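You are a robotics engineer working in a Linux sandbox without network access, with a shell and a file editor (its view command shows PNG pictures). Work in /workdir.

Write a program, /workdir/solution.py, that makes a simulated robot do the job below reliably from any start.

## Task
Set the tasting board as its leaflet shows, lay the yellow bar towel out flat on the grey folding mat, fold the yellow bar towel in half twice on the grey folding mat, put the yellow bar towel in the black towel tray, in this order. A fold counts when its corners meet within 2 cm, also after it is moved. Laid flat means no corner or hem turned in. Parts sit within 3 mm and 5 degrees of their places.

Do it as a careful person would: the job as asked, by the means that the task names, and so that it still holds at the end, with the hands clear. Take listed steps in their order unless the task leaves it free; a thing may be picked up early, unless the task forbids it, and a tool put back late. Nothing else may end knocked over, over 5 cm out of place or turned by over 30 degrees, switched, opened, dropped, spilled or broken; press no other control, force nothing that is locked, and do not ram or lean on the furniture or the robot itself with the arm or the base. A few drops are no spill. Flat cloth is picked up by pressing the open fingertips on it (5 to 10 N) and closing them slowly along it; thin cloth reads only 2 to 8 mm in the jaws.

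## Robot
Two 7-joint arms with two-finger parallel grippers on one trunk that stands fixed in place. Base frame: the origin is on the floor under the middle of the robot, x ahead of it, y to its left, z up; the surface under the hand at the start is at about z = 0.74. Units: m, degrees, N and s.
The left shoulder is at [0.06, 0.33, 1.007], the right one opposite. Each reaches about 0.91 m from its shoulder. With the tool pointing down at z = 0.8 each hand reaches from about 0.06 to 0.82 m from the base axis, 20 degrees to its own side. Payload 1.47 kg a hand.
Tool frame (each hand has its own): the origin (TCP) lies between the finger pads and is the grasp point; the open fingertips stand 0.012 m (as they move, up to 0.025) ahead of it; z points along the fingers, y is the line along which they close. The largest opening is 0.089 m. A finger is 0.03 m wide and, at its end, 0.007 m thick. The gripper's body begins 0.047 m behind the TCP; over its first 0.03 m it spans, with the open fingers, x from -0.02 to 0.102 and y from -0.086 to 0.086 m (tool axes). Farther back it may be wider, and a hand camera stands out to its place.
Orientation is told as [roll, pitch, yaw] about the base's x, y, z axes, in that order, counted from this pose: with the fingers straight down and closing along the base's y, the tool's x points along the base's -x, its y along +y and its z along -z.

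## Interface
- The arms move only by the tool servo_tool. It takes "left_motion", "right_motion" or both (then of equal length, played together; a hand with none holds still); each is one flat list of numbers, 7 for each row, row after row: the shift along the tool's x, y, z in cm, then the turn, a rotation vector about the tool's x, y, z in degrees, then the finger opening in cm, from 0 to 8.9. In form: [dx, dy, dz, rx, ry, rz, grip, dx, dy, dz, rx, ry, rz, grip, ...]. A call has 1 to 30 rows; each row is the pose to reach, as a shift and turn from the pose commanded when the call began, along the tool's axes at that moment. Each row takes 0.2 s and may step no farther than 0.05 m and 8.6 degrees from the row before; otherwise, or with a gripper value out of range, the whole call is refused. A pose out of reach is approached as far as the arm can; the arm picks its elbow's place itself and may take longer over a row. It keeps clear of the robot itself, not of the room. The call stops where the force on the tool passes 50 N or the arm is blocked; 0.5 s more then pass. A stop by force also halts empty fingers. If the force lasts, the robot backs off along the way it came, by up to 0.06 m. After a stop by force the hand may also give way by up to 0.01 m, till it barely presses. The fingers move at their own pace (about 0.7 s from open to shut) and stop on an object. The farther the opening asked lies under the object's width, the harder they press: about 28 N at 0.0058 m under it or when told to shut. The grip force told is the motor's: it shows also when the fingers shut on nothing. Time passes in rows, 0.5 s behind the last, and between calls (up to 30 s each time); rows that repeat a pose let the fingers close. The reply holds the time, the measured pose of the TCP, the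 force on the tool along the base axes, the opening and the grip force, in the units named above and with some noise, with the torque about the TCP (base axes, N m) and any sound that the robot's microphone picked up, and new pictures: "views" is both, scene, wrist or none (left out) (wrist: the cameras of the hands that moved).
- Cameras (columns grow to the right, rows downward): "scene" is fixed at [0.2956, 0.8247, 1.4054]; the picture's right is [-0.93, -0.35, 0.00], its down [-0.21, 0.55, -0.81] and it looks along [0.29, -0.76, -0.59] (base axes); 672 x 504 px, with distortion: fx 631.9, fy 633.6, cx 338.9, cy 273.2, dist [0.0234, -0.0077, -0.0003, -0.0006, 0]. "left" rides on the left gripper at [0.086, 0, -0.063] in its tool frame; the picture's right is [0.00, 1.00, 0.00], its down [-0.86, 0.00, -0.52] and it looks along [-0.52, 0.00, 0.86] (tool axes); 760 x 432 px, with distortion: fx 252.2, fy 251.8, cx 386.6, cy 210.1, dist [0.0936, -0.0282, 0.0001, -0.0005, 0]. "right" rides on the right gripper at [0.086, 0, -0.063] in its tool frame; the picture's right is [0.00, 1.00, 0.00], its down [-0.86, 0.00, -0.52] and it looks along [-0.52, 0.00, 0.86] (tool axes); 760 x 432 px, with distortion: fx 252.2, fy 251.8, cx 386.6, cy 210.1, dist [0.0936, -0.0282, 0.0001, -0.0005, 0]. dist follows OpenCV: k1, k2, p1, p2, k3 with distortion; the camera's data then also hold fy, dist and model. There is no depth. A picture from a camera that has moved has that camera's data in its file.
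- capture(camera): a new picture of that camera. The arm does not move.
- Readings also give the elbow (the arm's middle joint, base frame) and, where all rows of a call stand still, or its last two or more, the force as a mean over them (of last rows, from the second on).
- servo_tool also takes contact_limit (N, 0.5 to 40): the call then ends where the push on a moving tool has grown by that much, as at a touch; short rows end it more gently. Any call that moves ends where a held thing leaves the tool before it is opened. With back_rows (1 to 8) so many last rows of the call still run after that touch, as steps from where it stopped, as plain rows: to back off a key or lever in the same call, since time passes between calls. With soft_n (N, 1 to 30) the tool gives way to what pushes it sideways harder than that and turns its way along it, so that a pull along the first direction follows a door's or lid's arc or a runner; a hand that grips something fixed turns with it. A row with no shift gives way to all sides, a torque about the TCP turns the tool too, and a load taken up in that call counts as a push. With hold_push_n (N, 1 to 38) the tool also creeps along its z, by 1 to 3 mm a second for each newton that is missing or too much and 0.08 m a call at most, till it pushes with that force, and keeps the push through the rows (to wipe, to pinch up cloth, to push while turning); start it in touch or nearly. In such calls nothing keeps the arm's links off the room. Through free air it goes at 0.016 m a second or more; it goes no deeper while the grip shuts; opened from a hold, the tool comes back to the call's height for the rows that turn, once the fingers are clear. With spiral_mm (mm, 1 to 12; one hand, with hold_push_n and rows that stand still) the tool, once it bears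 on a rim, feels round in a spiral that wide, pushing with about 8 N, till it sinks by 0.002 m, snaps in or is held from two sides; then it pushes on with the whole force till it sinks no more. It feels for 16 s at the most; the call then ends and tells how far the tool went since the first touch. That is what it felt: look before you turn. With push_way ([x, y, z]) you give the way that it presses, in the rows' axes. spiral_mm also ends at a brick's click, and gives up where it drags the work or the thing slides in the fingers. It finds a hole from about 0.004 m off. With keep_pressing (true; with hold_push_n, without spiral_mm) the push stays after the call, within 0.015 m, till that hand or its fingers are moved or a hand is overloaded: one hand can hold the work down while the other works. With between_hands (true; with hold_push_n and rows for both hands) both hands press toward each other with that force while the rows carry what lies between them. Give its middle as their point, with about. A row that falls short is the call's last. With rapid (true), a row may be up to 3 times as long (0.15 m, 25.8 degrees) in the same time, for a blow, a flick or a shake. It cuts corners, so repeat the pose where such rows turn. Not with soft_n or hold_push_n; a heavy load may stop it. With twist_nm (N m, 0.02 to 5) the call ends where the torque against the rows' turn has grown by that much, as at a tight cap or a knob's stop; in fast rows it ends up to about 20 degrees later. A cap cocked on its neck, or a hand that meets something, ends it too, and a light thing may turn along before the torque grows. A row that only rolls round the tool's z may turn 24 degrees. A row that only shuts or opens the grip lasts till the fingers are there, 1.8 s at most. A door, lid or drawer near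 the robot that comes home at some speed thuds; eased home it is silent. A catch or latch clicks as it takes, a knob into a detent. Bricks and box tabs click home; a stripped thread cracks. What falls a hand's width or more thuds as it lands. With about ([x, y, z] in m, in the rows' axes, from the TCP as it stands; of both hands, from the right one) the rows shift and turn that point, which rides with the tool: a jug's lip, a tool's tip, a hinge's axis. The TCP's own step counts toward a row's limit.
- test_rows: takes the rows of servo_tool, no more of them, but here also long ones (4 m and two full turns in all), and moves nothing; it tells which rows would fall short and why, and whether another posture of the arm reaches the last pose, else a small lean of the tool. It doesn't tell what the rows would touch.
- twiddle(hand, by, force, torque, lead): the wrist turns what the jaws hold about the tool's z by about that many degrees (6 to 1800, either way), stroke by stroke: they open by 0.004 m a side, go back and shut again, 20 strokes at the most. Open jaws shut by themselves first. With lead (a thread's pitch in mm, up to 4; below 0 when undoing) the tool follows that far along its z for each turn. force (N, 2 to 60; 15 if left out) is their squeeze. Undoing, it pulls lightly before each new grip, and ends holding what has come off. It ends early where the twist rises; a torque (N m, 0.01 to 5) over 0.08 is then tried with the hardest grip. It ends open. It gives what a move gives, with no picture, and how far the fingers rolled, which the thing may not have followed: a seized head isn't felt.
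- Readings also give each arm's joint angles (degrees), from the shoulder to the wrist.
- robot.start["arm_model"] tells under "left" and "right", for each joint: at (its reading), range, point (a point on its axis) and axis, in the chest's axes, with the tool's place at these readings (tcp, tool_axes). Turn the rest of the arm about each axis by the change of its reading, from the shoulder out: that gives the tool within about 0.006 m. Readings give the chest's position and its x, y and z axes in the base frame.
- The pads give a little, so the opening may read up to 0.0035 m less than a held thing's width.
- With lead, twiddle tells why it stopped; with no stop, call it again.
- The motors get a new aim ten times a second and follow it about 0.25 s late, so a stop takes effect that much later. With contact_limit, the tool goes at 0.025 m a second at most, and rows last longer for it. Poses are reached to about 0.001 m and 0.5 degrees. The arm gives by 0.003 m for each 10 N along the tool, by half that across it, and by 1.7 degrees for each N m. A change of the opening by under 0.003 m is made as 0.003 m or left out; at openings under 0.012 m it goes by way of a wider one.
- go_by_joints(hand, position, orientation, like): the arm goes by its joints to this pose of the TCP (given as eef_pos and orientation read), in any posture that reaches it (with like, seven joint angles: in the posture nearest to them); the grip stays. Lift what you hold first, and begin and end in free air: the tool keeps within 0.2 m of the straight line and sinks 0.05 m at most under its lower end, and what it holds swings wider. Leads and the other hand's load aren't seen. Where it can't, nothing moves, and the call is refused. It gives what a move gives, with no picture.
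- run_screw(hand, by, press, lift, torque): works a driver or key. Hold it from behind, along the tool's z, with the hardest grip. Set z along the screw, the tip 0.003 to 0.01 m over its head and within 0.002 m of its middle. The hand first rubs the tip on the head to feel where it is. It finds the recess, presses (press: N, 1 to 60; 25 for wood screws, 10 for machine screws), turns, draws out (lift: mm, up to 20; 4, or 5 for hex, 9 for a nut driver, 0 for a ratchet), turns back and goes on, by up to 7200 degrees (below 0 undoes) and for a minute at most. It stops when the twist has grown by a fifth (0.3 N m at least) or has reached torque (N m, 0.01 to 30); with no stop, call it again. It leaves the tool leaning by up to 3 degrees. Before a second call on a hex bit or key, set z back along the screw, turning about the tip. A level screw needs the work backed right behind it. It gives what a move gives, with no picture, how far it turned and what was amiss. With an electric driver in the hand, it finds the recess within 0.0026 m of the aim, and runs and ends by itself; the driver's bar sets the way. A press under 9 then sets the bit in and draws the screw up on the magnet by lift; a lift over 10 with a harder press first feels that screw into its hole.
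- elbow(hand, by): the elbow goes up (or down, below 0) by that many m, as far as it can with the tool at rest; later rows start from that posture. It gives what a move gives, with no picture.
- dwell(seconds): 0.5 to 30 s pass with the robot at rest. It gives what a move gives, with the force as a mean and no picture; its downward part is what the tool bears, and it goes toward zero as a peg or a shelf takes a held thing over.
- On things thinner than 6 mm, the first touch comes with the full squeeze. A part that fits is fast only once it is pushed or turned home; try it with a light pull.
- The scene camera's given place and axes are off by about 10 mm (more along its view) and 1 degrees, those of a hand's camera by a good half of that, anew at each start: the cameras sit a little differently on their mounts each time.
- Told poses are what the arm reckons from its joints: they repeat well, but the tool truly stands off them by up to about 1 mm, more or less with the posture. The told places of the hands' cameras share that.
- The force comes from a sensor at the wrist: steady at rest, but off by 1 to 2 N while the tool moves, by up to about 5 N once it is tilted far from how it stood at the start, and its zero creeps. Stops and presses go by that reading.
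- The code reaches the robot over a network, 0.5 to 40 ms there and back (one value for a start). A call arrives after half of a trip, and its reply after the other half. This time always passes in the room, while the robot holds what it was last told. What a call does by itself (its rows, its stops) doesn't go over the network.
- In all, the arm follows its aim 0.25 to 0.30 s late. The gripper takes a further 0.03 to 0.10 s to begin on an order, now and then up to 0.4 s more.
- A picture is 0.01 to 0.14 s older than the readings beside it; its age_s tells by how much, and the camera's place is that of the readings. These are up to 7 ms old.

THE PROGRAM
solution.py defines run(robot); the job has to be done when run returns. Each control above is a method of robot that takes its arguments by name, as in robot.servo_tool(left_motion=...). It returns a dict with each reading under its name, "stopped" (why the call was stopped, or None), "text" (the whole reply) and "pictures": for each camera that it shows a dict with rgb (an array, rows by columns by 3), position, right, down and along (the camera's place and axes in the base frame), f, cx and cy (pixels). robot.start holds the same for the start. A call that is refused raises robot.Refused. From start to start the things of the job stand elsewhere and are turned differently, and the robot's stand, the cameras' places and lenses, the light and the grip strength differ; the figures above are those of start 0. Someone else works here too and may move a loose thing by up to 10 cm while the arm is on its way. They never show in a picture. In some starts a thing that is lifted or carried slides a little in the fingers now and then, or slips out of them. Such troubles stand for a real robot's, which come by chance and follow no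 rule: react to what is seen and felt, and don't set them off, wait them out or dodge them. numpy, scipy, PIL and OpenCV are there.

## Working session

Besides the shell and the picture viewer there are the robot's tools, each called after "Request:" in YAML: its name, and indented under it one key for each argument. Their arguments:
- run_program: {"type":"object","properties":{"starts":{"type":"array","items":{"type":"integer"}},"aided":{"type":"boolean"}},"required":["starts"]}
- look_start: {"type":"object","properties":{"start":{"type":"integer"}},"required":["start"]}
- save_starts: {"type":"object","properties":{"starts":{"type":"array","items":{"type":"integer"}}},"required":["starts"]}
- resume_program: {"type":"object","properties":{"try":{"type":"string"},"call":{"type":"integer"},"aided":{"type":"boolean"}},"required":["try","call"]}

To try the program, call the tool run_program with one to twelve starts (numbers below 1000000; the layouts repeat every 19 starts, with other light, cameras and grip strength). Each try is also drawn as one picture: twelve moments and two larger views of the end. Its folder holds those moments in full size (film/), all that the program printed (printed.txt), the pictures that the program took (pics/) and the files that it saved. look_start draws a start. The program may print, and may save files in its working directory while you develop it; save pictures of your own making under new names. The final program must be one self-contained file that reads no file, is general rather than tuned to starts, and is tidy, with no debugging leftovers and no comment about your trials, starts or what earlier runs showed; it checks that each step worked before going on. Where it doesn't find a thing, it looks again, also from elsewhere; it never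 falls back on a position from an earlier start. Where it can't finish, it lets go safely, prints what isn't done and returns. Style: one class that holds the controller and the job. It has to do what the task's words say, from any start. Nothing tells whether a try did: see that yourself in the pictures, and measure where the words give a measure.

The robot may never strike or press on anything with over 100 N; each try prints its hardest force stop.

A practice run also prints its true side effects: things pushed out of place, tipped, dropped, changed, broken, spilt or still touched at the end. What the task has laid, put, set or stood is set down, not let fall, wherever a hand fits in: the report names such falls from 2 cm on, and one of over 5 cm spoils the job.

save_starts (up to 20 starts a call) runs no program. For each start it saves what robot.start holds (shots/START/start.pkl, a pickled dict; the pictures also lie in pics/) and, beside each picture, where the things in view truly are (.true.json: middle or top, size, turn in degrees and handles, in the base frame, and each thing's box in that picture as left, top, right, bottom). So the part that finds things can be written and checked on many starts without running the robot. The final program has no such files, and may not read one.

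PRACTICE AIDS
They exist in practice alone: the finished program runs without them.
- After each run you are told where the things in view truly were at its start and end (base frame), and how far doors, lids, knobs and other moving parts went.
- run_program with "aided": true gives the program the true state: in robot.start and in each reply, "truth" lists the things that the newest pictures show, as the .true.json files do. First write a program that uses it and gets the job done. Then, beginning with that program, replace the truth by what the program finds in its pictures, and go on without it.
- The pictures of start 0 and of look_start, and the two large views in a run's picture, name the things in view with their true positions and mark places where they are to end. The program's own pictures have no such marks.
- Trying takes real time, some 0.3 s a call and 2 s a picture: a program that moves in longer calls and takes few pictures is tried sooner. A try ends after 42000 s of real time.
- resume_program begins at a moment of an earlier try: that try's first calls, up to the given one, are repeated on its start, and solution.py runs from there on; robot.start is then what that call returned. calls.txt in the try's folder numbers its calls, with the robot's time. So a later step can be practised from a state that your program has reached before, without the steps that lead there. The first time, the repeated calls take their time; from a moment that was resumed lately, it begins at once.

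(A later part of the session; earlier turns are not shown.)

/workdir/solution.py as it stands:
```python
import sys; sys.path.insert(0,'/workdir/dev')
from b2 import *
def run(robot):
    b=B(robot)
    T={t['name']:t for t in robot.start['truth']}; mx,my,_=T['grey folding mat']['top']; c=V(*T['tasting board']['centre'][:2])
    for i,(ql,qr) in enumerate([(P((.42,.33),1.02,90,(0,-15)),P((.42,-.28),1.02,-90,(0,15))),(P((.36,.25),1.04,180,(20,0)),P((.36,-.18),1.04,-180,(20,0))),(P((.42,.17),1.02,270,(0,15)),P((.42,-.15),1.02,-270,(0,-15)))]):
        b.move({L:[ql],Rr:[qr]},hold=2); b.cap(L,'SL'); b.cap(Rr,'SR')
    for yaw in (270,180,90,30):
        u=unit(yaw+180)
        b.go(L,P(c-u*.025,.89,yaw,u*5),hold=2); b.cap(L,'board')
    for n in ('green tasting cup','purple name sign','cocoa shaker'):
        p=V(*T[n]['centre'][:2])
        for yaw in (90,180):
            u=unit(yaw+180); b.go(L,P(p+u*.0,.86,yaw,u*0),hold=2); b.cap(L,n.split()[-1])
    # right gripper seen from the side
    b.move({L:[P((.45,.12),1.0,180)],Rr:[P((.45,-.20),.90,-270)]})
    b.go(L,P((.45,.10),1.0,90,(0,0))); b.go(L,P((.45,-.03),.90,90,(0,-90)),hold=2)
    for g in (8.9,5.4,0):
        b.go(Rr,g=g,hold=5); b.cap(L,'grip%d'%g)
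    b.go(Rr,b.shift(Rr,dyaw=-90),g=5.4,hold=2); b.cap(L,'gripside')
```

View /workdir/tmp/a.png

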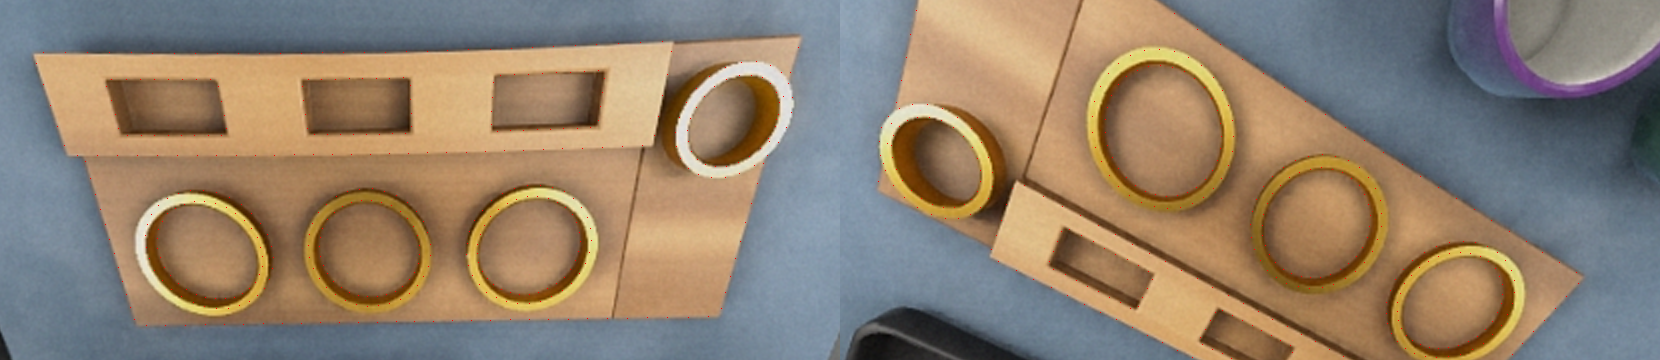

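```bash
cd /workdir; ls; ls dev tmp runs; cat dev/b2.py
```

```text
dev
pics
runs
shots
solution.py
start0
tmp
dev:
__pycache__
b2.py
base.py
ef.py
vis.py

runs:
002_start0
003_start0
004_start0
004_start19
004_start38
004_start57
005_start0
006_start100
006_start24
006_start43
006_start5
006_start62
006_start81
007_start4
007_start5
008_start12
008_start26
008_start31
008_start7
009_start12
009_start26
009_start31
009_start45
009_start50
009_start7
010_start35
010_start45
010_start7
010_start73
011_start102
011_start26
011_start45
011_start64
011_start7
011_start83
012_start83
013_start83
014_start83
015_start3

tmp:
a.png
b.png
d15.pkl
ev.sh
last.sh
leaf.py
lg.sh
m0.png
m1.png
m2.png
mont.py
show.py
t1.py
t2.py
t3.py
tab.py
tops.py
import numpy as np, pickle, time, os
from scipy.spatial.transform import Rotation as Rot
R0=np.diag([-1.,1.,-1.])
V=lambda *a: np.array(a,float)
def unit(deg): return V(np.cos(np.radians(deg)),np.sin(np.radians(deg)))
def head(v): return np.degrees(np.arctan2(v[1],v[0]))
def wrap(a,m=360): return (a+m/2)%m-m/2
norm=np.linalg.norm
def axes(q):
    "pose = x,y,z,yaw,lean x,lean y (fingers point toward lean)"
    return (Rot.from_rotvec([q[5],-q[4],0],degrees=True)*Rot.from_euler('z',q[3],degrees=True)).as_matrix()@R0
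def P(xy,z,yaw,lean=(0,0)): return V(xy[0],xy[1],z,yaw,lean[0],lean[1])
SH={'left':V(.06,.33,1.007),'right':V(.06,-.33,1.007)}
SG={'left':1,'right':-1}
L,Rr='left','right'
def log(*a):
    with open('log.txt','a') as f: print(*a,file=f)
np.set_printoptions(precision=3,suppress=True,linewidth=200)
def variant(): return int(os.getcwd().split('start')[-1])//19
class B:
    def __init__(s,robot):
        s.r=robot; s.last=robot.start; s.grip={}; s.n=0; s.yaw={}
        for h in SH:
            s.grip[h]=8.9 if s.last[h+'_width']>0.085 else (0 if s.last[h+'_grasp_force']>5 else s.last[h+'_width']*100)
            s.yaw[h]=s.azim(h,s.last[h+'_eef_pos'])+SG[h]*(s.last[h+'_joint angles'][6]+180)
    def azim(s,h,xy): return head(V(*xy[:2])-SH[h][:2])
    def pose(s,h):
        M=Rot.from_euler('xyz',s.last[h+'_orientation'],degrees=True).as_matrix()
        z=-M[:,2]; t=np.degrees(np.arccos(np.clip(-z[2],-1,1))); l=z[:2]/max(norm(z[:2]),1e-9)*t
        Y=Rot.from_rotvec([l[1],-l[0],0],degrees=True).as_matrix().T@M
        yaw=s.yaw[h]+wrap(head(Y[:2,0])-s.yaw[h])
        return V(*s.last[h+'_eef_pos'],yaw,*l)
    def rows(s,ref,pa):
        R=axes(ref)
        return [float(x) for q,g in pa for x in [*(R.T@(q[:3]-ref[:3])*100),*Rot.from_matrix(R.T@axes(q)).as_rotvec(degrees=True),g]]
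    def play(s,paths,**kw):
        n=max(len(p) for p in paths.values())
        paths={h:p+[p[-1]]*(n-len(p)) for h,p in paths.items()}
        ref={h:s.pose(h) for h in paths}
        for i in range(0,n,30):
            a={}
            for h,pa in paths.items():
                a[h+'_motion']=s.rows(ref[h],pa[i:i+30]); ref[h],s.grip[h]=pa[min(i+30,n)-1]; s.yaw[h]=ref[h][3]
            s.last=s.r.servo_tool(**a,**kw)
            ex=[l for l in s.last['text'].split('\n') if ':' not in l or len(l)>110]
            if ex and 'as much as was asked' not in ex[0]: log('   !!',ex)
            if s.last['stopped'] or any('reach' in l for l in ex): break
        for h in paths:
            log('  ',h[0],'t',s.last['time_s'],s.pose(h),'err %.4f'%norm(s.pose(h)[:3]-paths[h][-1][0][:3]),'F',s.last[h+'_force'],'w',s.last[h+'_width'],s.last[h+'_grasp_force'],'J',np.round(s.last[h+'_joint angles']).astype(int))
        return s.last
    def path(s,way,step=0.04,hold=0,ease=True):
        K={h:np.array([s.pose(h)]+[np.asarray(q,float) for q in w]) for h,w in way.items()}
        cost=np.max([np.maximum(norm(np.diff(k[:,:3],axis=0),axis=1)/step,norm(np.diff(k[:,3:],axis=0),axis=1)/7.5) for k in K.values()],0)+1e-6
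        cum=np.r_[0,np.cumsum(cost)]; n=int(np.ceil(cum[-1])); sp=np.ones(n)
        if ease and n>1: sp=np.r_[.25,.6,np.ones(max(n-2,0)),.75,.45,.15]
        u=np.r_[np.cumsum(sp)/sp.sum(),np.ones(hold)]*cum[-1]
        return {h:[(q,s.grip[h]) for q in np.stack([np.interp(u,cum,k[:,j]) for j in range(6)],1)] for h,k in K.items()}
    def move(s,way,step=0.04,hold=0,ease=True,**kw): return s.play(s.path(way,step,hold,ease),**kw)
    def go(s,h,*q,g=None,**kw):
        if g is not None: s.grip[h]=g
        return s.move({h:q or [s.pose(h)]},**kw)
    def shift(s,h,dx=0,dy=0,dz=0,dyaw=0): return s.pose(h)+V(dx,dy,dz,dyaw,0,0)
    def cap(s,c,name=None):
        r=s.r.capture(camera=c); d=dict(r['pictures'][c]); d['truth']=r.get('truth'); d['state']={k:v for k,v in s.last.items() if k not in('pictures','truth')}
        pickle.dump(d,open('cap_%02d_%s.pkl'%(s.n,name or c),'wb')); s.n+=1
        return r
    def tw(s,c='scene',name=None):
        r=s.cap(c,name); T={t['name']:t for t in r.get('truth',[])}; t=T.get('yellow bar towel')
        if not t: log('TOWEL',name,'not seen'); return None
        C=np.array(t['own_corners'])
        log('TOWEL',name or '',t['own_corners'],'top',t['top_z'],'open',t['lies_open'],'sides',norm(C-np.roll(C,-1,0),axis=1),{k:v for k,v in t.items() if k not in('name','own_corners','top_z','lies_open','corners','box','centre')})
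        return C
    def tipz(s,w): return 0.74+np.interp(w,[0,2,3,4,5,7,8.9],[.0245,.0255,.0254,.0246,.0233,.019,.0125])
    def at(s,xy,yaw,lean=(0,0),w=4.5,dz=0):
        "pose with the lowest edge of the fingertips on the table at xy"
        q=P(xy,0.74,yaw,lean); R=axes(q)
        q[:3]-=R[:,2]*(s.tipz(w)-0.74); q[2]+=0.013*abs(R[2,0])+dz
        return q
    def pinch(s,aims,w=4.5,f=5,n=7):
        "aims: hand -> (xy,yaw,lean)"
        for h in aims: s.grip[h]=w
        s.move({h:[s.at(*a,w=w,dz=.07),s.at(*a,w=w,dz=.012)] for h,a in aims.items()})
        for h,a in aims.items():
            s.go(h,s.at(*a,w=w,dz=-.015),step=0.004,contact_limit=2.0,ease=False)
            p=s.pose(h)
            s.play({h:[(p,w)]*2+[(p,w*(1-i/n)) for i in range(1,n+1)]+[(p,0)]*2},hold_push_n=f)
            s.go(h,s.shift(h,dz=.006))
    def release(s,hs,w=4.0,up=0.08):
        for h in hs: s.grip[h]=w
        s.move({h:[s.pose(h)] for h in hs},hold=3)
        s.move({h:[s.shift(h,dz=up)] for h in hs},step=0.025)
    def yawfor(s,h,xy,axis,off=10):
        "yaw that closes along axis, in the half turn that starts off degrees from the arm's plane"
        az=s.azim(h,xy); sg=SG[h]
        return az+sg*(off+(sg*(axis+90-az)-off)%180)

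    def yawcam(s,h,xy,axis,cam):
        "yaw that closes along axis with the camera nearest to the heading cam, inside the wrist's range"
        y=cam+180+wrap(axis+90-cam-180,180); mid=s.azim(h,xy)+SG[h]*180
        return mid+wrap(y-mid)
    def spread(s,pair,gap,top):
        "pair(gap) -> poses"
        s.move({h:[q] for h,q in pair(gap).items()},hold=4)
        pull=lambda: (np.array(s.last['right_force'])-s.last['left_force'])[:2]/2
        n=s.pose(L)[:2]-s.pose(Rr)[:2]; n/=norm(n); f0=pull()
        while gap<top:
            gap+=0.006
            s.move({h:[q] for h,q in pair(gap).items()},hold=2)
            f=(pull()-f0)@n; log('gap',gap,f)
            if f>0.7: break
        return gap-0.002-min(f,4)*0.002
def way(*ws): return {h:[w[h] for w in ws] for h in ws[0]}
def runno(): return int(os.path.basename(os.getcwd()).split('_')[0])
def scoop(s,h,tip,inw,yaw,depth,w=4.5,f=5,anchor=1.0,thick=0.0,n=7):
    "inner finger stands depth in from tip, along the heading inw"
    u=unit(inw); inner=V(*tip)+u*depth
    def pose(g,dz=0):
        tilt=np.degrees(thick/max(g/100,.025))
        c=inner-u*(w/200+anchor*(g-w)/200)
        return s.at(c,yaw,u*tilt,w=w,dz=dz+thick/2)
    s.go(h,pose(w,.07),pose(w,.012),g=w)
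    s.go(h,pose(w,-.015),step=0.004,contact_limit=2.0,ease=False)
    dz=s.pose(h)[2]-pose(w)[2]; gs=[w,w]+[w*(1-i/n) for i in range(1,n+1)]+[0,0]
    s.play({h:[(pose(g,dz),g) for g in gs]},hold_push_n=f)
    log('torque',s.last[h+'_ft_torque'])
    s.go(h,s.shift(h,dz=.007))
B.scoop=scoop
def smooth(b,out,spots=(.011,),w=3.0,lift=0.0):
    for h in out: b.grip[h]=w
    p={h:b.pose(h) for h in out}
    b.move({h:[p[h]] for h in out},hold=3)
    for d in spots:
        q={h:p[h]+V(*(unit(a)*(w/200+d)),lift,0,0,0) for h,a in out.items()}
        b.move({h:[b.pose(h)*V(1,1,0,1,1,1)+V(0,0,q[h][2],0,0,0),q[h]] for h in out},step=.01)
        for h in out: b.go(h,b.shift(h,dz=-.03),step=.004,contact_limit=3,ease=False)
    b.move({h:[b.shift(h,dz=.06)] for h in out},step=.025)
def over(b,c,name):
    b.grip[Rr]=b.grip[L]=8.9
    b.move({L:[b.shift(L,dz=.08),P((.45,.25),1.05,200)],Rr:[b.shift(Rr,dz=.08),P((c[0]-.06,c[1]),1.06,-180,(20,0))]},hold=2)
    return b.tw('right',name)
```

```bash
cd /workdir; cat dev/ef.py; cat dev/vis.py; cat tmp/show.py tmp/tops.py; cat runs/011_start7/solution.py
```

```text
import numpy as np, cv2, pickle, glob
from scipy.spatial.transform import Rotation as Rot
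from scipy.optimize import least_squares
norm=np.linalg.norm
def view(c):
    v=dict(c); v['R']=np.array([c['right'],c['down'],c['along']]); v['C']=np.array(c['position'])
    v['img']=cv2.GaussianBlur(c['rgb'].astype(np.float32),(0,0),0.7); return v
def project(v,P,d):
    X=((np.asarray(P)-v['C'])@v['R'].T-d[3:])@Rot.from_rotvec(d[:3]).as_matrix()
    z=np.maximum(X[...,2],1e-3); x=X[...,0]/z; y=X[...,1]/z; k1,k2,p1,p2,_=v['dist']; r2=np.minimum(x*x+y*y,3.2); k=1+k1*r2+k2*r2*r2
    return np.stack([v['f']*(x*k+2*p1*x*y+p2*(r2+2*x*x))+v['cx'],v['fy']*(y*k+p1*(r2+2*y*y)+2*p2*x*y)+v['cy']],-1)
def sample(img,uv):
    uv=uv.astype(np.float32); return cv2.remap(img,uv[...,0],uv[...,1],cv2.INTER_LINEAR,borderMode=cv2.BORDER_REPLICATE)
def circ(x,y,r,z,n=32):
    a=np.arange(n+1)*2*np.pi/n; return np.stack([x+r*np.cos(a),y+r*np.sin(a),np.full(n+1,z)],1)
def line(a,b,n): return np.linspace(a,b,n+1)
def rect(x0,x1,y0,y1,z,nx,ny):
    c=[(x0,y0,z),(x1,y0,z),(x1,y1,z),(x0,y1,z)]
    return [line(c[i],c[(i+1)%4],(nx,ny)[i%2]) for i in range(4)]
def place(P,x,y,yaw,z=.74): return P@Rot.from_euler('z',yaw,degrees=True).as_matrix().T+[x,y,z]
def segs(curves): return np.concatenate([c[:-1] for c in curves]),np.concatenate([c[1:] for c in curves])
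def match(v,A,B,d,r,shift=0):
    a,b=project(v,A,d),project(v,B,d); m=(a+b)/2; t=b-a; n=np.stack([t[:,1],-t[:,0]],1)/(norm(t,axis=1)[:,None]+1e-9)
    ok=(m[:,0]>3)&(m[:,0]<756)&(m[:,1]>3)&(m[:,1]<428)
    if shift:
        gx=cv2.Sobel(v['img'],-1,1,0)/8; gy=cv2.Sobel(v['img'],-1,0,1)/8
        S=np.stack(np.meshgrid(*[np.arange(-shift,shift+1)]*2),-1).reshape(-1,2)
        uv=m[ok][None]+S[:,None]
        g=norm(sample(gx,uv)*n[ok][None,:,:1]+sample(gy,uv)*n[ok][None,:,1:],axis=-1)
        m=m+S[np.minimum(g,25).mean(1).argmax()]
    o=np.arange(-r-1,r+1.01,.5); pr=sample(v['img'],m[:,None]+n[:,None]*o[None,:,None])
    g=norm(pr[:,2:]-pr[:,:-2],axis=-1); o=o[1:-1]
    pk=(g[:,1:-1]>=g[:,:-2])&(g[:,1:-1]>=g[:,2:]); k=(np.minimum(g[:,1:-1],30)*pk*np.exp(-(o[1:-1]/r)**2)).argmax(1)+1; i=np.arange(len(k))
    g0,g1,g2=g[i,k-1],g[i,k],g[i,k+1]; off=o[k]+.25*(g0-g2)/np.minimum(g0-2*g1+g2,-1e-3)
    w=np.clip((g1-3)/12,0,1)*ok*pk[i,k-1]
    return m+n*np.where(w>0,off,0)[:,None],n,w
def fit(views,model,p,d,calib=True,stages=((3,12),(3,0),(2,0),(2,0),(1.5,0)),prior=None):
    p=np.array(p,float); d=np.array(d,float); p0=p.copy()
    for r,sh in stages:
        M=[match(v,*model(p,v),d,r,sh) for v in views]
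        def res(x):
            q,e=x[:len(p)],(x[len(p):] if calib else d); out=[]
            for v,(m,n,w) in zip(views,M):
                A,B=model(q,v); out.append(w*(((project(v,A,e)+project(v,B,e))/2-m)*n).sum(1))
            return np.concatenate(out+[e/.01*calib]+([(q-p0)*prior[0 if sh or r>2 else 1]] if prior else []))
        s=least_squares(res,np.r_[p,d] if calib else p,loss='cauchy',f_scale=r/4,x_scale='jac',max_nfev=15)
        p=s.x[:len(p)]; d=s.x[len(p):] if calib else d
    e=s.fun; return p,d,np.median(abs(e[e!=0]))
def draw(v,A,B,d,sc=2):
    im=cv2.resize(v['rgb'][:,:,::-1],None,fx=sc,fy=sc,interpolation=cv2.INTER_CUBIC)
    for q in (project(v,(A+B)/2,d)+.5)*sc-.5: 
        if 0<=q[0]<im.shape[1]-1 and 0<=q[1]<im.shape[0]-1: im[int(q[1]+.5),int(q[0]+.5)]=(0,0,255)
    return im
import numpy as np, cv2, pickle
def load(f): return pickle.load(open(f,'rb'))
def proj(c,P):
    P=np.asarray(P,float); d=P-np.array(c['position'])
    x=d@np.array(c['right']); y=d@np.array(c['down']); z=d@np.array(c['along'])
    z=np.maximum(z,1e-4); x=x/z; y=y/z; k1,k2,p1,p2,k3=c['dist']; r2=np.minimum(x*x+y*y,3.2); k=1+k1*r2+k2*r2*r2
    return np.stack([c['f']*(x*k+2*p1*x*y+p2*(r2+2*x*x))+c['cx'],c['fy']*(y*k+p1*(r2+2*y*y)+2*p2*x*y)+c['cy']],-1)
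def top(c,x0,x1,y0,y1,z,res=0.001):
    xs=np.arange(x1,x0,-res); ys=np.arange(y1,y0,-res)
    X,Y=np.meshgrid(xs,ys,indexing='ij'); uv=proj(c,np.stack([X,Y,np.full_like(X,z)],-1)).astype(np.float32)
    return cv2.remap(c['rgb'],uv[...,0],uv[...,1],cv2.INTER_CUBIC)
def grid(im,x0,x1,y0,y1,res,st=0.05):
    im=im.copy()
    for x in np.arange(np.ceil(x0/st)*st,x1,st):
        r=int(round((x1-x)/res)); cv2.line(im,(0,r),(12,r),(255,0,0),1); cv2.putText(im,'%.2f'%x,(14,r+4),0,0.4,(255,0,0),1)
        for y in np.arange(np.ceil(y0/st)*st,y1,st): cv2.drawMarker(im,(int(round((y1-y)/res)),r),(255,0,0),0,5)
    for y in np.arange(np.ceil(y0/st)*st,y1,st):
        q=int(round((y1-y)/res)); cv2.putText(im,'%.2f'%y,(q-16,12),0,0.4,(255,0,0),1)
    return im
import sys,cv2,numpy as np,pickle
# usage: show.py out cols scale files...
out,cols,sc=sys.argv[1],int(sys.argv[2]),float(sys.argv[3]); ims=[]
for f in sys.argv[4:]:
    crop=None
    if ':' in f: f,c=f.split(':'); crop=list(map(int,c.split(',')))
    im=pickle.load(open(f,'rb'))['rgb'][:,:,::-1].copy() if f.endswith('pkl') else cv2.imread(f)
    if crop: im=im[crop[1]:crop[3],crop[0]:crop[2]]
    im=cv2.resize(im,None,fx=sc,fy=sc,interpolation=cv2.INTER_CUBIC if sc>1 else cv2.INTER_AREA)
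    cv2.putText(im,f.split('/')[-1][:-4],(4,16),0,0.5,(0,0,255),1); ims.append(im)
H=max(i.shape[0] for i in ims);W=max(i.shape[1] for i in ims)
rows=(len(ims)+cols-1)//cols; o=np.zeros((rows*H,cols*W,3),np.uint8)
for k,i in enumerate(ims): o[k//cols*H:k//cols*H+i.shape[0],k%cols*W:k%cols*W+i.shape[1]]=i
cv2.imwrite(out,o)
import sys,glob,cv2,numpy as np
sys.path.insert(0,'/workdir/dev'); import vis
# tops.py out cols res x0,x1,y0,y1 files...
out,cols,res=sys.argv[1],int(sys.argv[2]),float(sys.argv[3]); box=list(map(float,sys.argv[4].split(','))); ims=[]
for f in sys.argv[5:]:
    c=vis.load(f); im=vis.top(c,*box,0.742,res)[:,:,::-1].copy()
    for t in c.get('truth') or []:
        if t['name']=='yellow bar towel':
            for n,p in zip('ABCD',t['own_corners']):
                q=(int((box[3]-p[1])/res),int((box[1]-p[0])/res)); cv2.circle(im,q,2,(0,0,255),-1); cv2.putText(im,n,(q[0]+3,q[1]-3),0,0.4,(0,0,255),1)
    cv2.putText(im,f.split('/')[-2].split('start')[-1]+' '+f.split('/')[-1][4:-4],(4,14),0,0.5,(255,0,0),1); ims.append(im)
H,W=ims[0].shape[:2]; rows=(len(ims)+cols-1)//cols; o=np.zeros((rows*H,cols*W,3),np.uint8)
for k,i in enumerate(ims): o[k//cols*H:k//cols*H+H,k%cols*W:k%cols*W+W]=i
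cv2.imwrite(out,o)
import sys; sys.path.insert(0,'/workdir/dev')
from b2 import *
LL,WW=0.40,0.268
K=variant()
def over(b,c,name):
    b.grip[Rr]=b.grip[L]=8.9
    b.move({L:[b.shift(L,dz=.08),P((.45,.25),1.05,200)],Rr:[b.shift(Rr,dz=.08),P((c[0]-.06,c[1]),1.06,-180,(20,0))]},hold=2)
    return b.tw('right',name)
def smooth(b,out,base=0.0):
    "out: hand -> heading"
    v=K%3; w=[3.0,3.0,1.2][v]
    for h in out: b.grip[h]=w
    b.move({h:[b.pose(h)] for h in out},hold=3)
    if v==1:
        b.move({h:[b.shift(h,*(unit(a)*.026))] for h,a in out.items()},step=.01)
        for h in out: b.go(h,b.shift(h,dz=-.015),step=.004,contact_limit=3,ease=False)
    else: b.move({h:[b.shift(h,*(unit(a)*(w/200+.035)))] for h,a in out.items()},step=.01)
    b.move({h:[b.shift(h,dz=.06)] for h in out},step=.025)
def lay(b,e,d,yaw,gap,H,leans,pre,knee=.04):
    "e final middle of edge, d drag heading, leans (high, low)"
    U=unit(d); T=H+.06
    def two(back,z,lean,g=None): return {h:P(e-U*back+V(0,SG[h]*(g or gap)/2),0.766+z,yaw[h],(lean,-SG[h]*inw*min(1,z*5))) for h in SH}
    inw=12 if gap<.3 else 0
    b.move(way(*pre,two(T,H+.03,leans[0])),step=0.03)
    gap=b.spread(lambda g:two(T,H+.03,leans[0],g),gap,gap+.06); b.tw(name='taut')
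    b.move(way(two(T+.0,H+.01,leans[0]),two(T-.045-knee,H-.035,leans[0]*.9+leans[1]*.1),two(.03,.025,leans[1]),two(0,.004,leans[1])),step=0.03); b.tw(name='laid')
    smooth(b,{h:head(U+V(0,SG[h])) for h in SH})
def plan(b,C,ids,dA):
    mid=C.mean(0); n0=head(C[ids[L]]-C[ids[Rr]]); dn=wrap(90-n0); aims={}; yaw={}
    for h,i in ids.items():
        along=unit(n0)*-SG[h]; side=1 if (mid-C[i])@unit(n0+90)>0 else -1
        diag=head(along+unit(n0+90)*side)
        chg=dn+(0 if side>0 else 90*SG[h])
        midy=b.azim(h,C[i])+SG[h]*180
        y=midy+wrap(diag+90+chg/2-midy,180)-chg/2
        aims[h]=(C[i]+unit(diag)*dA,y,(0,0)); yaw[h]=y+chg
    log(aims,yaw)
    return aims,yaw,n0,dn
def run(robot):
    k=K
    b=B(robot)
    T={t['name']:t for t in robot.start['truth']}; mx,my,_=T['grey folding mat']['top']
    C=b.tw()[:,:2]; rot=head(C[1]-C[0])+65.5
    dA=dB=0.012
    pA=C[0]+unit(-76+rot)*dA; yA=194+rot
    yB=-230+rot
    b.move({L:[P(pA,0.95,yA)],Rr:[P((.55,-.3),0.98,yB)]})
    b.pinch({L:(pA,yA,(0,0))})
    b.go(L,P(b.pose(L)[:2],0.775,yA,unit(-76+rot)*30))
    C=b.tw(name='A')[:,:2]
    pB=C[1]+unit(-140+rot)*dB
    b.pinch({Rr:(pB,yB,(0,0))})
    w0={L:b.shift(L,dz=.07),Rr:b.shift(Rr,dz=.09,dx=-.01,dy=-.02)}
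    e=V(max(.28,mx-.14),-.15)
    w1={h:P((.62,-.1+SG[h]*.1),1.0,SG[h]*225,(25,-SG[h]*12)) for h in SH}
    lay(b,e,180,{L:225,Rr:-225},.225,.38,(60,0),[w0,w1])
    C=over(b,e+[.2,0],'flat1')[:,:2]
    # stage 2: long edge
    aims,yaw,n0,dn=plan(b,C,{L:1,Rr:2},dA)
    b.move({h:[P(a[0],.95,a[1])] for h,a in aims.items()})
    b.pinch(aims)
    c0=(aims[L][0]+aims[Rr][0])/2; e=V(mx+.012+WW/2-.015,my-.02); c1=e-[.31,0]
    pre=[{h:P(c0+(c1-c0)*max(u,0)+unit(n0+dn*max(u,0))*SG[h]*.175,z,aims[h][1]+(yaw[h]-aims[h][1])*max(u,0)) for h in SH} for u,z in((0,.85),(.15,1.0),(.4,1.03),(.7,1.04))]
    lay(b,e,0,yaw,.355,.255,(0,0),pre)
    C=over(b,V(mx,my),'flat2')[:,:2]
    # fold 1
    aims,yaw,n0,dn=plan(b,C,{L:0,Rr:3},dA)
    b.move({h:[P(a[0],.95,a[1])] for h,a in aims.items()})
    b.pinch(aims); C1=b.tw(name='pinched')[:,:2]
    src={h:b.pose(h) for h in SH}; dst={L:C1[1]+V(-.012,-.008),Rr:C1[2]+V(-.012,.008)}
    top=[.12,.10][k//3%2]
    ws=[{h:P(src[h][:2]+(dst[h]-src[h][:2])*u,.768+z,src[h][3]+(yaw[h]-src[h][3])*u) for h in SH} for u,z in((.04,.03),(.35,top*.9),(.5,top),(.65,top*.9),(.93,.03),(1,.005))]
    b.move(way(*ws),step=.02); b.tw(name='laid')
    smooth(b,{L:45,Rr:-45})
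    C=over(b,V(mx,my),'fold1')[:,:2]
    # fold 2
    R2=(C[2]+C[3])/2; L2=(C[0]+C[1])/2; u=(L2-R2)/norm(L2-R2); nrm=V(-u[1],u[0]); 
    p=R2+nrm*.06+u*.015
    y=b.yawcam(Rr,p,head(u),0)
    b.go(Rr,P(p,.92,y)); b.pinch({Rr:(p,y,(0,0))},w=5.5,f=7); C1=b.tw(name='pinched')[:,:2]
    s0=b.pose(Rr)[:2]; d0=(C1[0]+C1[1])/2+nrm*.06-u*.015; top=[.18,.15][k//3%2]
    b.go(Rr,*[P(s0+(d0-s0)*v,.768+z,y) for v,z in((.04,.03),(.35,top*.9),(.5,top),(.65,top*.9),(.93,.04),(1,.012))],step=.02); b.tw(name='laid')
    smooth(b,{Rr:head(u)})
    C=over(b,V(mx,my),'fold2')[:,:2]
    # carry
    b.go(Rr,P((.45,-.35),1.05,-180))
    p=C.mean(0)+nrm*.06-u*.025; y=b.yawcam(L,p,head(u),0)
    b.go(L,P(p,.95,y)); b.pinch({L:(p,y,(0,0))},w=7,f=8); b.tw(name='pinched')
    tx,ty=mx+.25,my+.455
    b.go(L,b.shift(L,dz=.05,dy=-.02),b.shift(L,dz=.22,dy=-.13),b.shift(L,dz=.32,dy=-.13),P((tx,ty-.11),1.08,180),P((tx,ty-.11),.98,180),step=.025,hold=4); b.tw(name='hang')
    b.go(L,P((tx,ty-.11),.955,180),P((tx,ty-.06),.925,180),P((tx,ty+.06),.80,180),P((tx,ty+.08),.778,180),step=.02); b.tw(name='laid')
    b.release([L],4)
    b.go(L,P((tx-.06,ty),.98,180,(20,0)),g=8.9,hold=2); b.tw(L,'tray')
```

```bash
cd /workdir; cat tmp/t3.py; cat solution.py; cat tmp/lg.sh tmp/ev.sh tmp/last.sh; cat shots/0/pics/000_scene.true.json 2>/dev/null | head -100; ls shots/0 shots/0/pics
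```

```text
import sys; sys.path.insert(0,'dev')
from ef import *
np.set_printoptions(precision=4,suppress=True,linewidth=200)
F=sorted(glob.glob('runs/015*/cap_*')); Vs=[view(pickle.load(open(F[i],'rb'))) for i in (0,2,4,6,7,8,9,10,12,14)]
names='mid pitch ringv rin rout ringz slotv sw sd su sv srin srout sz basez barv'.split()
g0=[-.0225,.066,-.019,.0215,.0255,.020,.0355,.0185,.009,.105,.03,.015,.019,.024,.012,.0205]
def model(p,v):
    mid,pitch,rv,ri,ro,rz,sv,sw,sd,u,vv,si,so,sz,bz,bv=p[3:]; c=[]
    for k in (-1,0,1):
        x=mid+k*pitch; c+=[circ(x,rv,ri,rz),circ(x,rv,ro,rz)]+rect(x-sw,x+sw,sv-sd,sv+sd,.024,8,4)
    c+=[circ(u,vv,si,sz,24),circ(u,vv,so,sz,24)]+rect(-.1275,.0825,bv,.0525,.024,30,5)+[line((-.1275,-.0525,bz),(.1275,-.0525,bz),30),line((.1275,-.0525,bz),(.1275,.0525,bz),14),line((-.1275,-.0525,bz),(-.1275,.02,bz),12)]
    A,B=segs(c); return place(A,*p[:3]),place(B,*p[:3])
pr=(np.r_[0,0,0,np.full(16,3e4)],np.r_[0,0,0,np.full(16,3e2)])
p,d,e=fit(Vs[:3],model,[.471,.235,-89]+g0,np.zeros(6),stages=((3,10),(3,0)),prior=pr); print(p[:3],d,e)
p,d,e=fit(Vs,model,p,d,stages=((3,8),(3,0),(2,0),(2,0),(2,0),(1.5,0),(1.5,0)),prior=pr); print(p[:3],d,e); print(dict(zip(names,p[3:].round(4).tolist())))
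pickle.dump(d,open('tmp/d15.pkl','wb'))
cv2.imwrite('tmp/a.png',np.hstack([draw(Vs[4],*model(p,0),d)[100:460,360:1200],draw(Vs[6],*model(p,0),d)[60:420,380:1200]]))
import sys; sys.path.insert(0,'/workdir/dev')
from b2 import *
def run(robot):
    b=B(robot)
    T={t['name']:t for t in robot.start['truth']}; mx,my,_=T['grey folding mat']['top']; c=V(*T['tasting board']['centre'][:2])
    for i,(ql,qr) in enumerate([(P((.42,.33),1.02,90,(0,-15)),P((.42,-.28),1.02,-90,(0,15))),(P((.36,.25),1.04,180,(20,0)),P((.36,-.18),1.04,-180,(20,0))),(P((.42,.17),1.02,270,(0,15)),P((.42,-.15),1.02,-270,(0,-15)))]):
        b.move({L:[ql],Rr:[qr]},hold=2); b.cap(L,'SL'); b.cap(Rr,'SR')
    for yaw in (270,180,90,30):
        u=unit(yaw+180)
        b.go(L,P(c-u*.025,.89,yaw,u*5),hold=2); b.cap(L,'board')
    for n in ('green tasting cup','purple name sign','cocoa shaker'):
        p=V(*T[n]['centre'][:2])
        for yaw in (90,180):
            u=unit(yaw+180); b.go(L,P(p+u*.0,.86,yaw,u*0),hold=2); b.cap(L,n.split()[-1])
    # right gripper seen from the side
    b.move({L:[P((.45,.12),1.0,180)],Rr:[P((.45,-.20),.90,-270)]})
    b.go(L,P((.45,.10),1.0,90,(0,0))); b.go(L,P((.45,-.03),.90,90,(0,-90)),hold=2)
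    for g in (8.9,5.4,0):
        b.go(Rr,g=g,hold=5); b.cap(L,'grip%d'%g)
    b.go(Rr,b.shift(Rr,dyaw=-90),g=5.4,hold=2); b.cap(L,'gripside')
# lg.sh dir : compact log
grep -v '^{' $1/log.txt | sed -e 's/ J \[.*//' -e 's/ sides.*//' -e 's/  */ /g' -e 's/ err [0-9.]*//' | awk '/TOWEL|!!/{if(p)print p; p=""; print; next} /torque/{print p; p=""; next} {p=$0}' | cut -c1-170
# ev.sh pattern : grep the latest run's logs
for d in $(sh /workdir/tmp/last.sh); do echo "== ${d##*/}"; grep -E "$1" $d/log.txt | cut -c1-${2:-260}; done
ls -d /workdir/runs/$(ls /workdir/runs | tail -1 | cut -d_ -f1)_* | sort -V
{"time_s": 0.0, "things": [{"name": "tasting board", "centre": [0.52, 0.165, 0.752], "size": [0.255, 0.105, 0.024], "yaw": -94.0, "tilt": 0, "foot_top_z": [0.74, 0.764], "box": [293, 289, 427, 424]}, {"name": "orange tasting cup", "centre": [0.397, 0.114, 0.766], "size": [0.052, 0.051, 0.052], "yaw": 87.0, "tilt": 0, "foot_top_z": [0.74, 0.792], "box": [438, 313, 476, 359]}, {"name": "orange name sign", "centre": [0.336, 0.132, 0.78], "size": [0.05, 0.016, 0.08], "yaw": -95.0, "tilt": 0, "foot_top_z": [0.74, 0.82], "box": [484, 316, 508, 378]}, {"name": "green tasting cup", "centre": [0.402, 0.278, 0.766], "size": [0.052, 0.051, 0.052], "yaw": 32.0, "tilt": 0, "foot_top_z": [0.74, 0.792], "box": [403, 389, 446, 443]}, {"name": "green name sign", "centre": [0.297, 0.345, 0.78], "size": [0.05, 0.016, 0.08], "yaw": 101.0, "tilt": 0, "foot_top_z": [0.74, 0.82], "box": [488, 437, 510, 513]}, {"name": "purple tasting cup", "centre": [0.405, 0.195, 0.766], "size": [0.052, 0.051, 0.052], "yaw": 90.0, "tilt": 0, "foot_top_z": [0.74, 0.792], "box": [418, 346, 458, 397]}, {"name": "purple name sign", "centre": [0.54, 0.342, 0.78], "size": [0.05, 0.016, 0.08], "yaw": 102.0, "tilt": 0, "foot_top_z":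 [0.74, 0.82], "box": [296, 381, 315, 450]}, {"name": "cocoa shaker", "centre": [0.329, 0.018, 0.769], "size": [0.026, 0.026, 0.058], "yaw": 163.0, "tilt": 0, "foot_top_z": [0.74, 0.798], "box": [502, 289, 524, 327]}, {"name": "yellow bar towel", "centre": [0.714, -0.174, 0.745], "corners": [[0.627, -0.159, 0.748], [0.74, -0.352, 0.744], [0.847, -0.102, 0.749], [0.669, 0.013, 0.741]], "top_z": 0.765, "own_corners": [[0.669, 0.013, 0.741], [0.736, -0.127, 0.743], [0.731, -0.258, 0.744], [0.666, -0.054, 0.742]], "lies_open": 0.44, "box": [252, 172, 368, 276]}, {"name": "grey folding mat", "top": [0.47, -0.25, 0.74], "size": [0.49, 0.34], "yaw": 90.0}, {"name": "black towel tray inside", "top": [0.72, 0.205, 0.744], "size": [0.26, 0.19], "yaw": 90.0}, {"name": "black towel tray", "centre": [0.72, 0.205, 0.752], "size": [0.27, 0.2, 0.025], "yaw": -90.0, "tilt": 0, "foot_top_z": [0.74, 0.765], "box": [126, 267, 324, 418]}]}shots/0:
pics
start.pkl

shots/0/pics:
000_left.json
000_left.png
000_left.true.json
000_right.json
000_right.png
000_right.true.json
000_scene.json
000_scene.png
000_scene.true.json
```

View /workdir/start0/pics/000_scene.png

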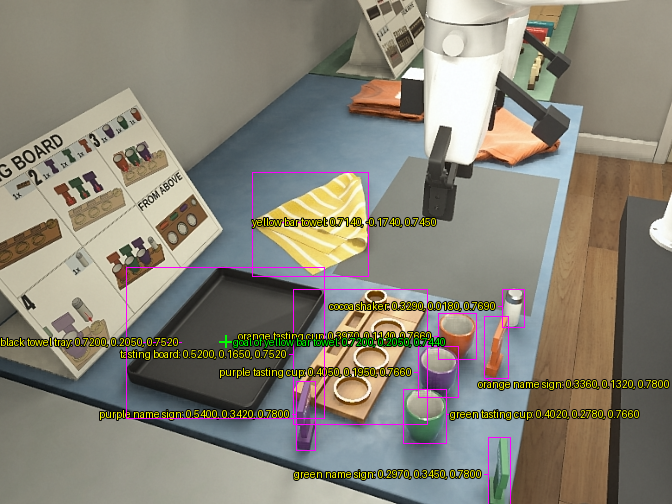

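```bash
cd /workdir; python tmp/show.py tmp/a.png 2 1 runs/015_start3/cap_0[0-5]*; python tmp/show.py tmp/b.png 2 1 runs/015_start3/cap_1[0-5]*; ls runs/015_start3
```

```text
calls.txt
cap_00_SL.pkl
cap_01_SR.pkl
cap_02_SL.pkl
cap_03_SR.pkl
cap_04_SL.pkl
cap_05_SR.pkl
cap_06_board.pkl
cap_07_board.pkl
cap_08_board.pkl
cap_09_board.pkl
cap_10_cup.pkl
cap_11_cup.pkl
cap_12_sign.pkl
cap_13_sign.pkl
cap_14_shaker.pkl
cap_15_shaker.pkl
cap_16_grip8.pkl
cap_17_grip5.pkl
cap_18_grip0.pkl
cap_19_gripside.pkl
film
film.png
log.txt
pics
printed.txt
solution.py
```

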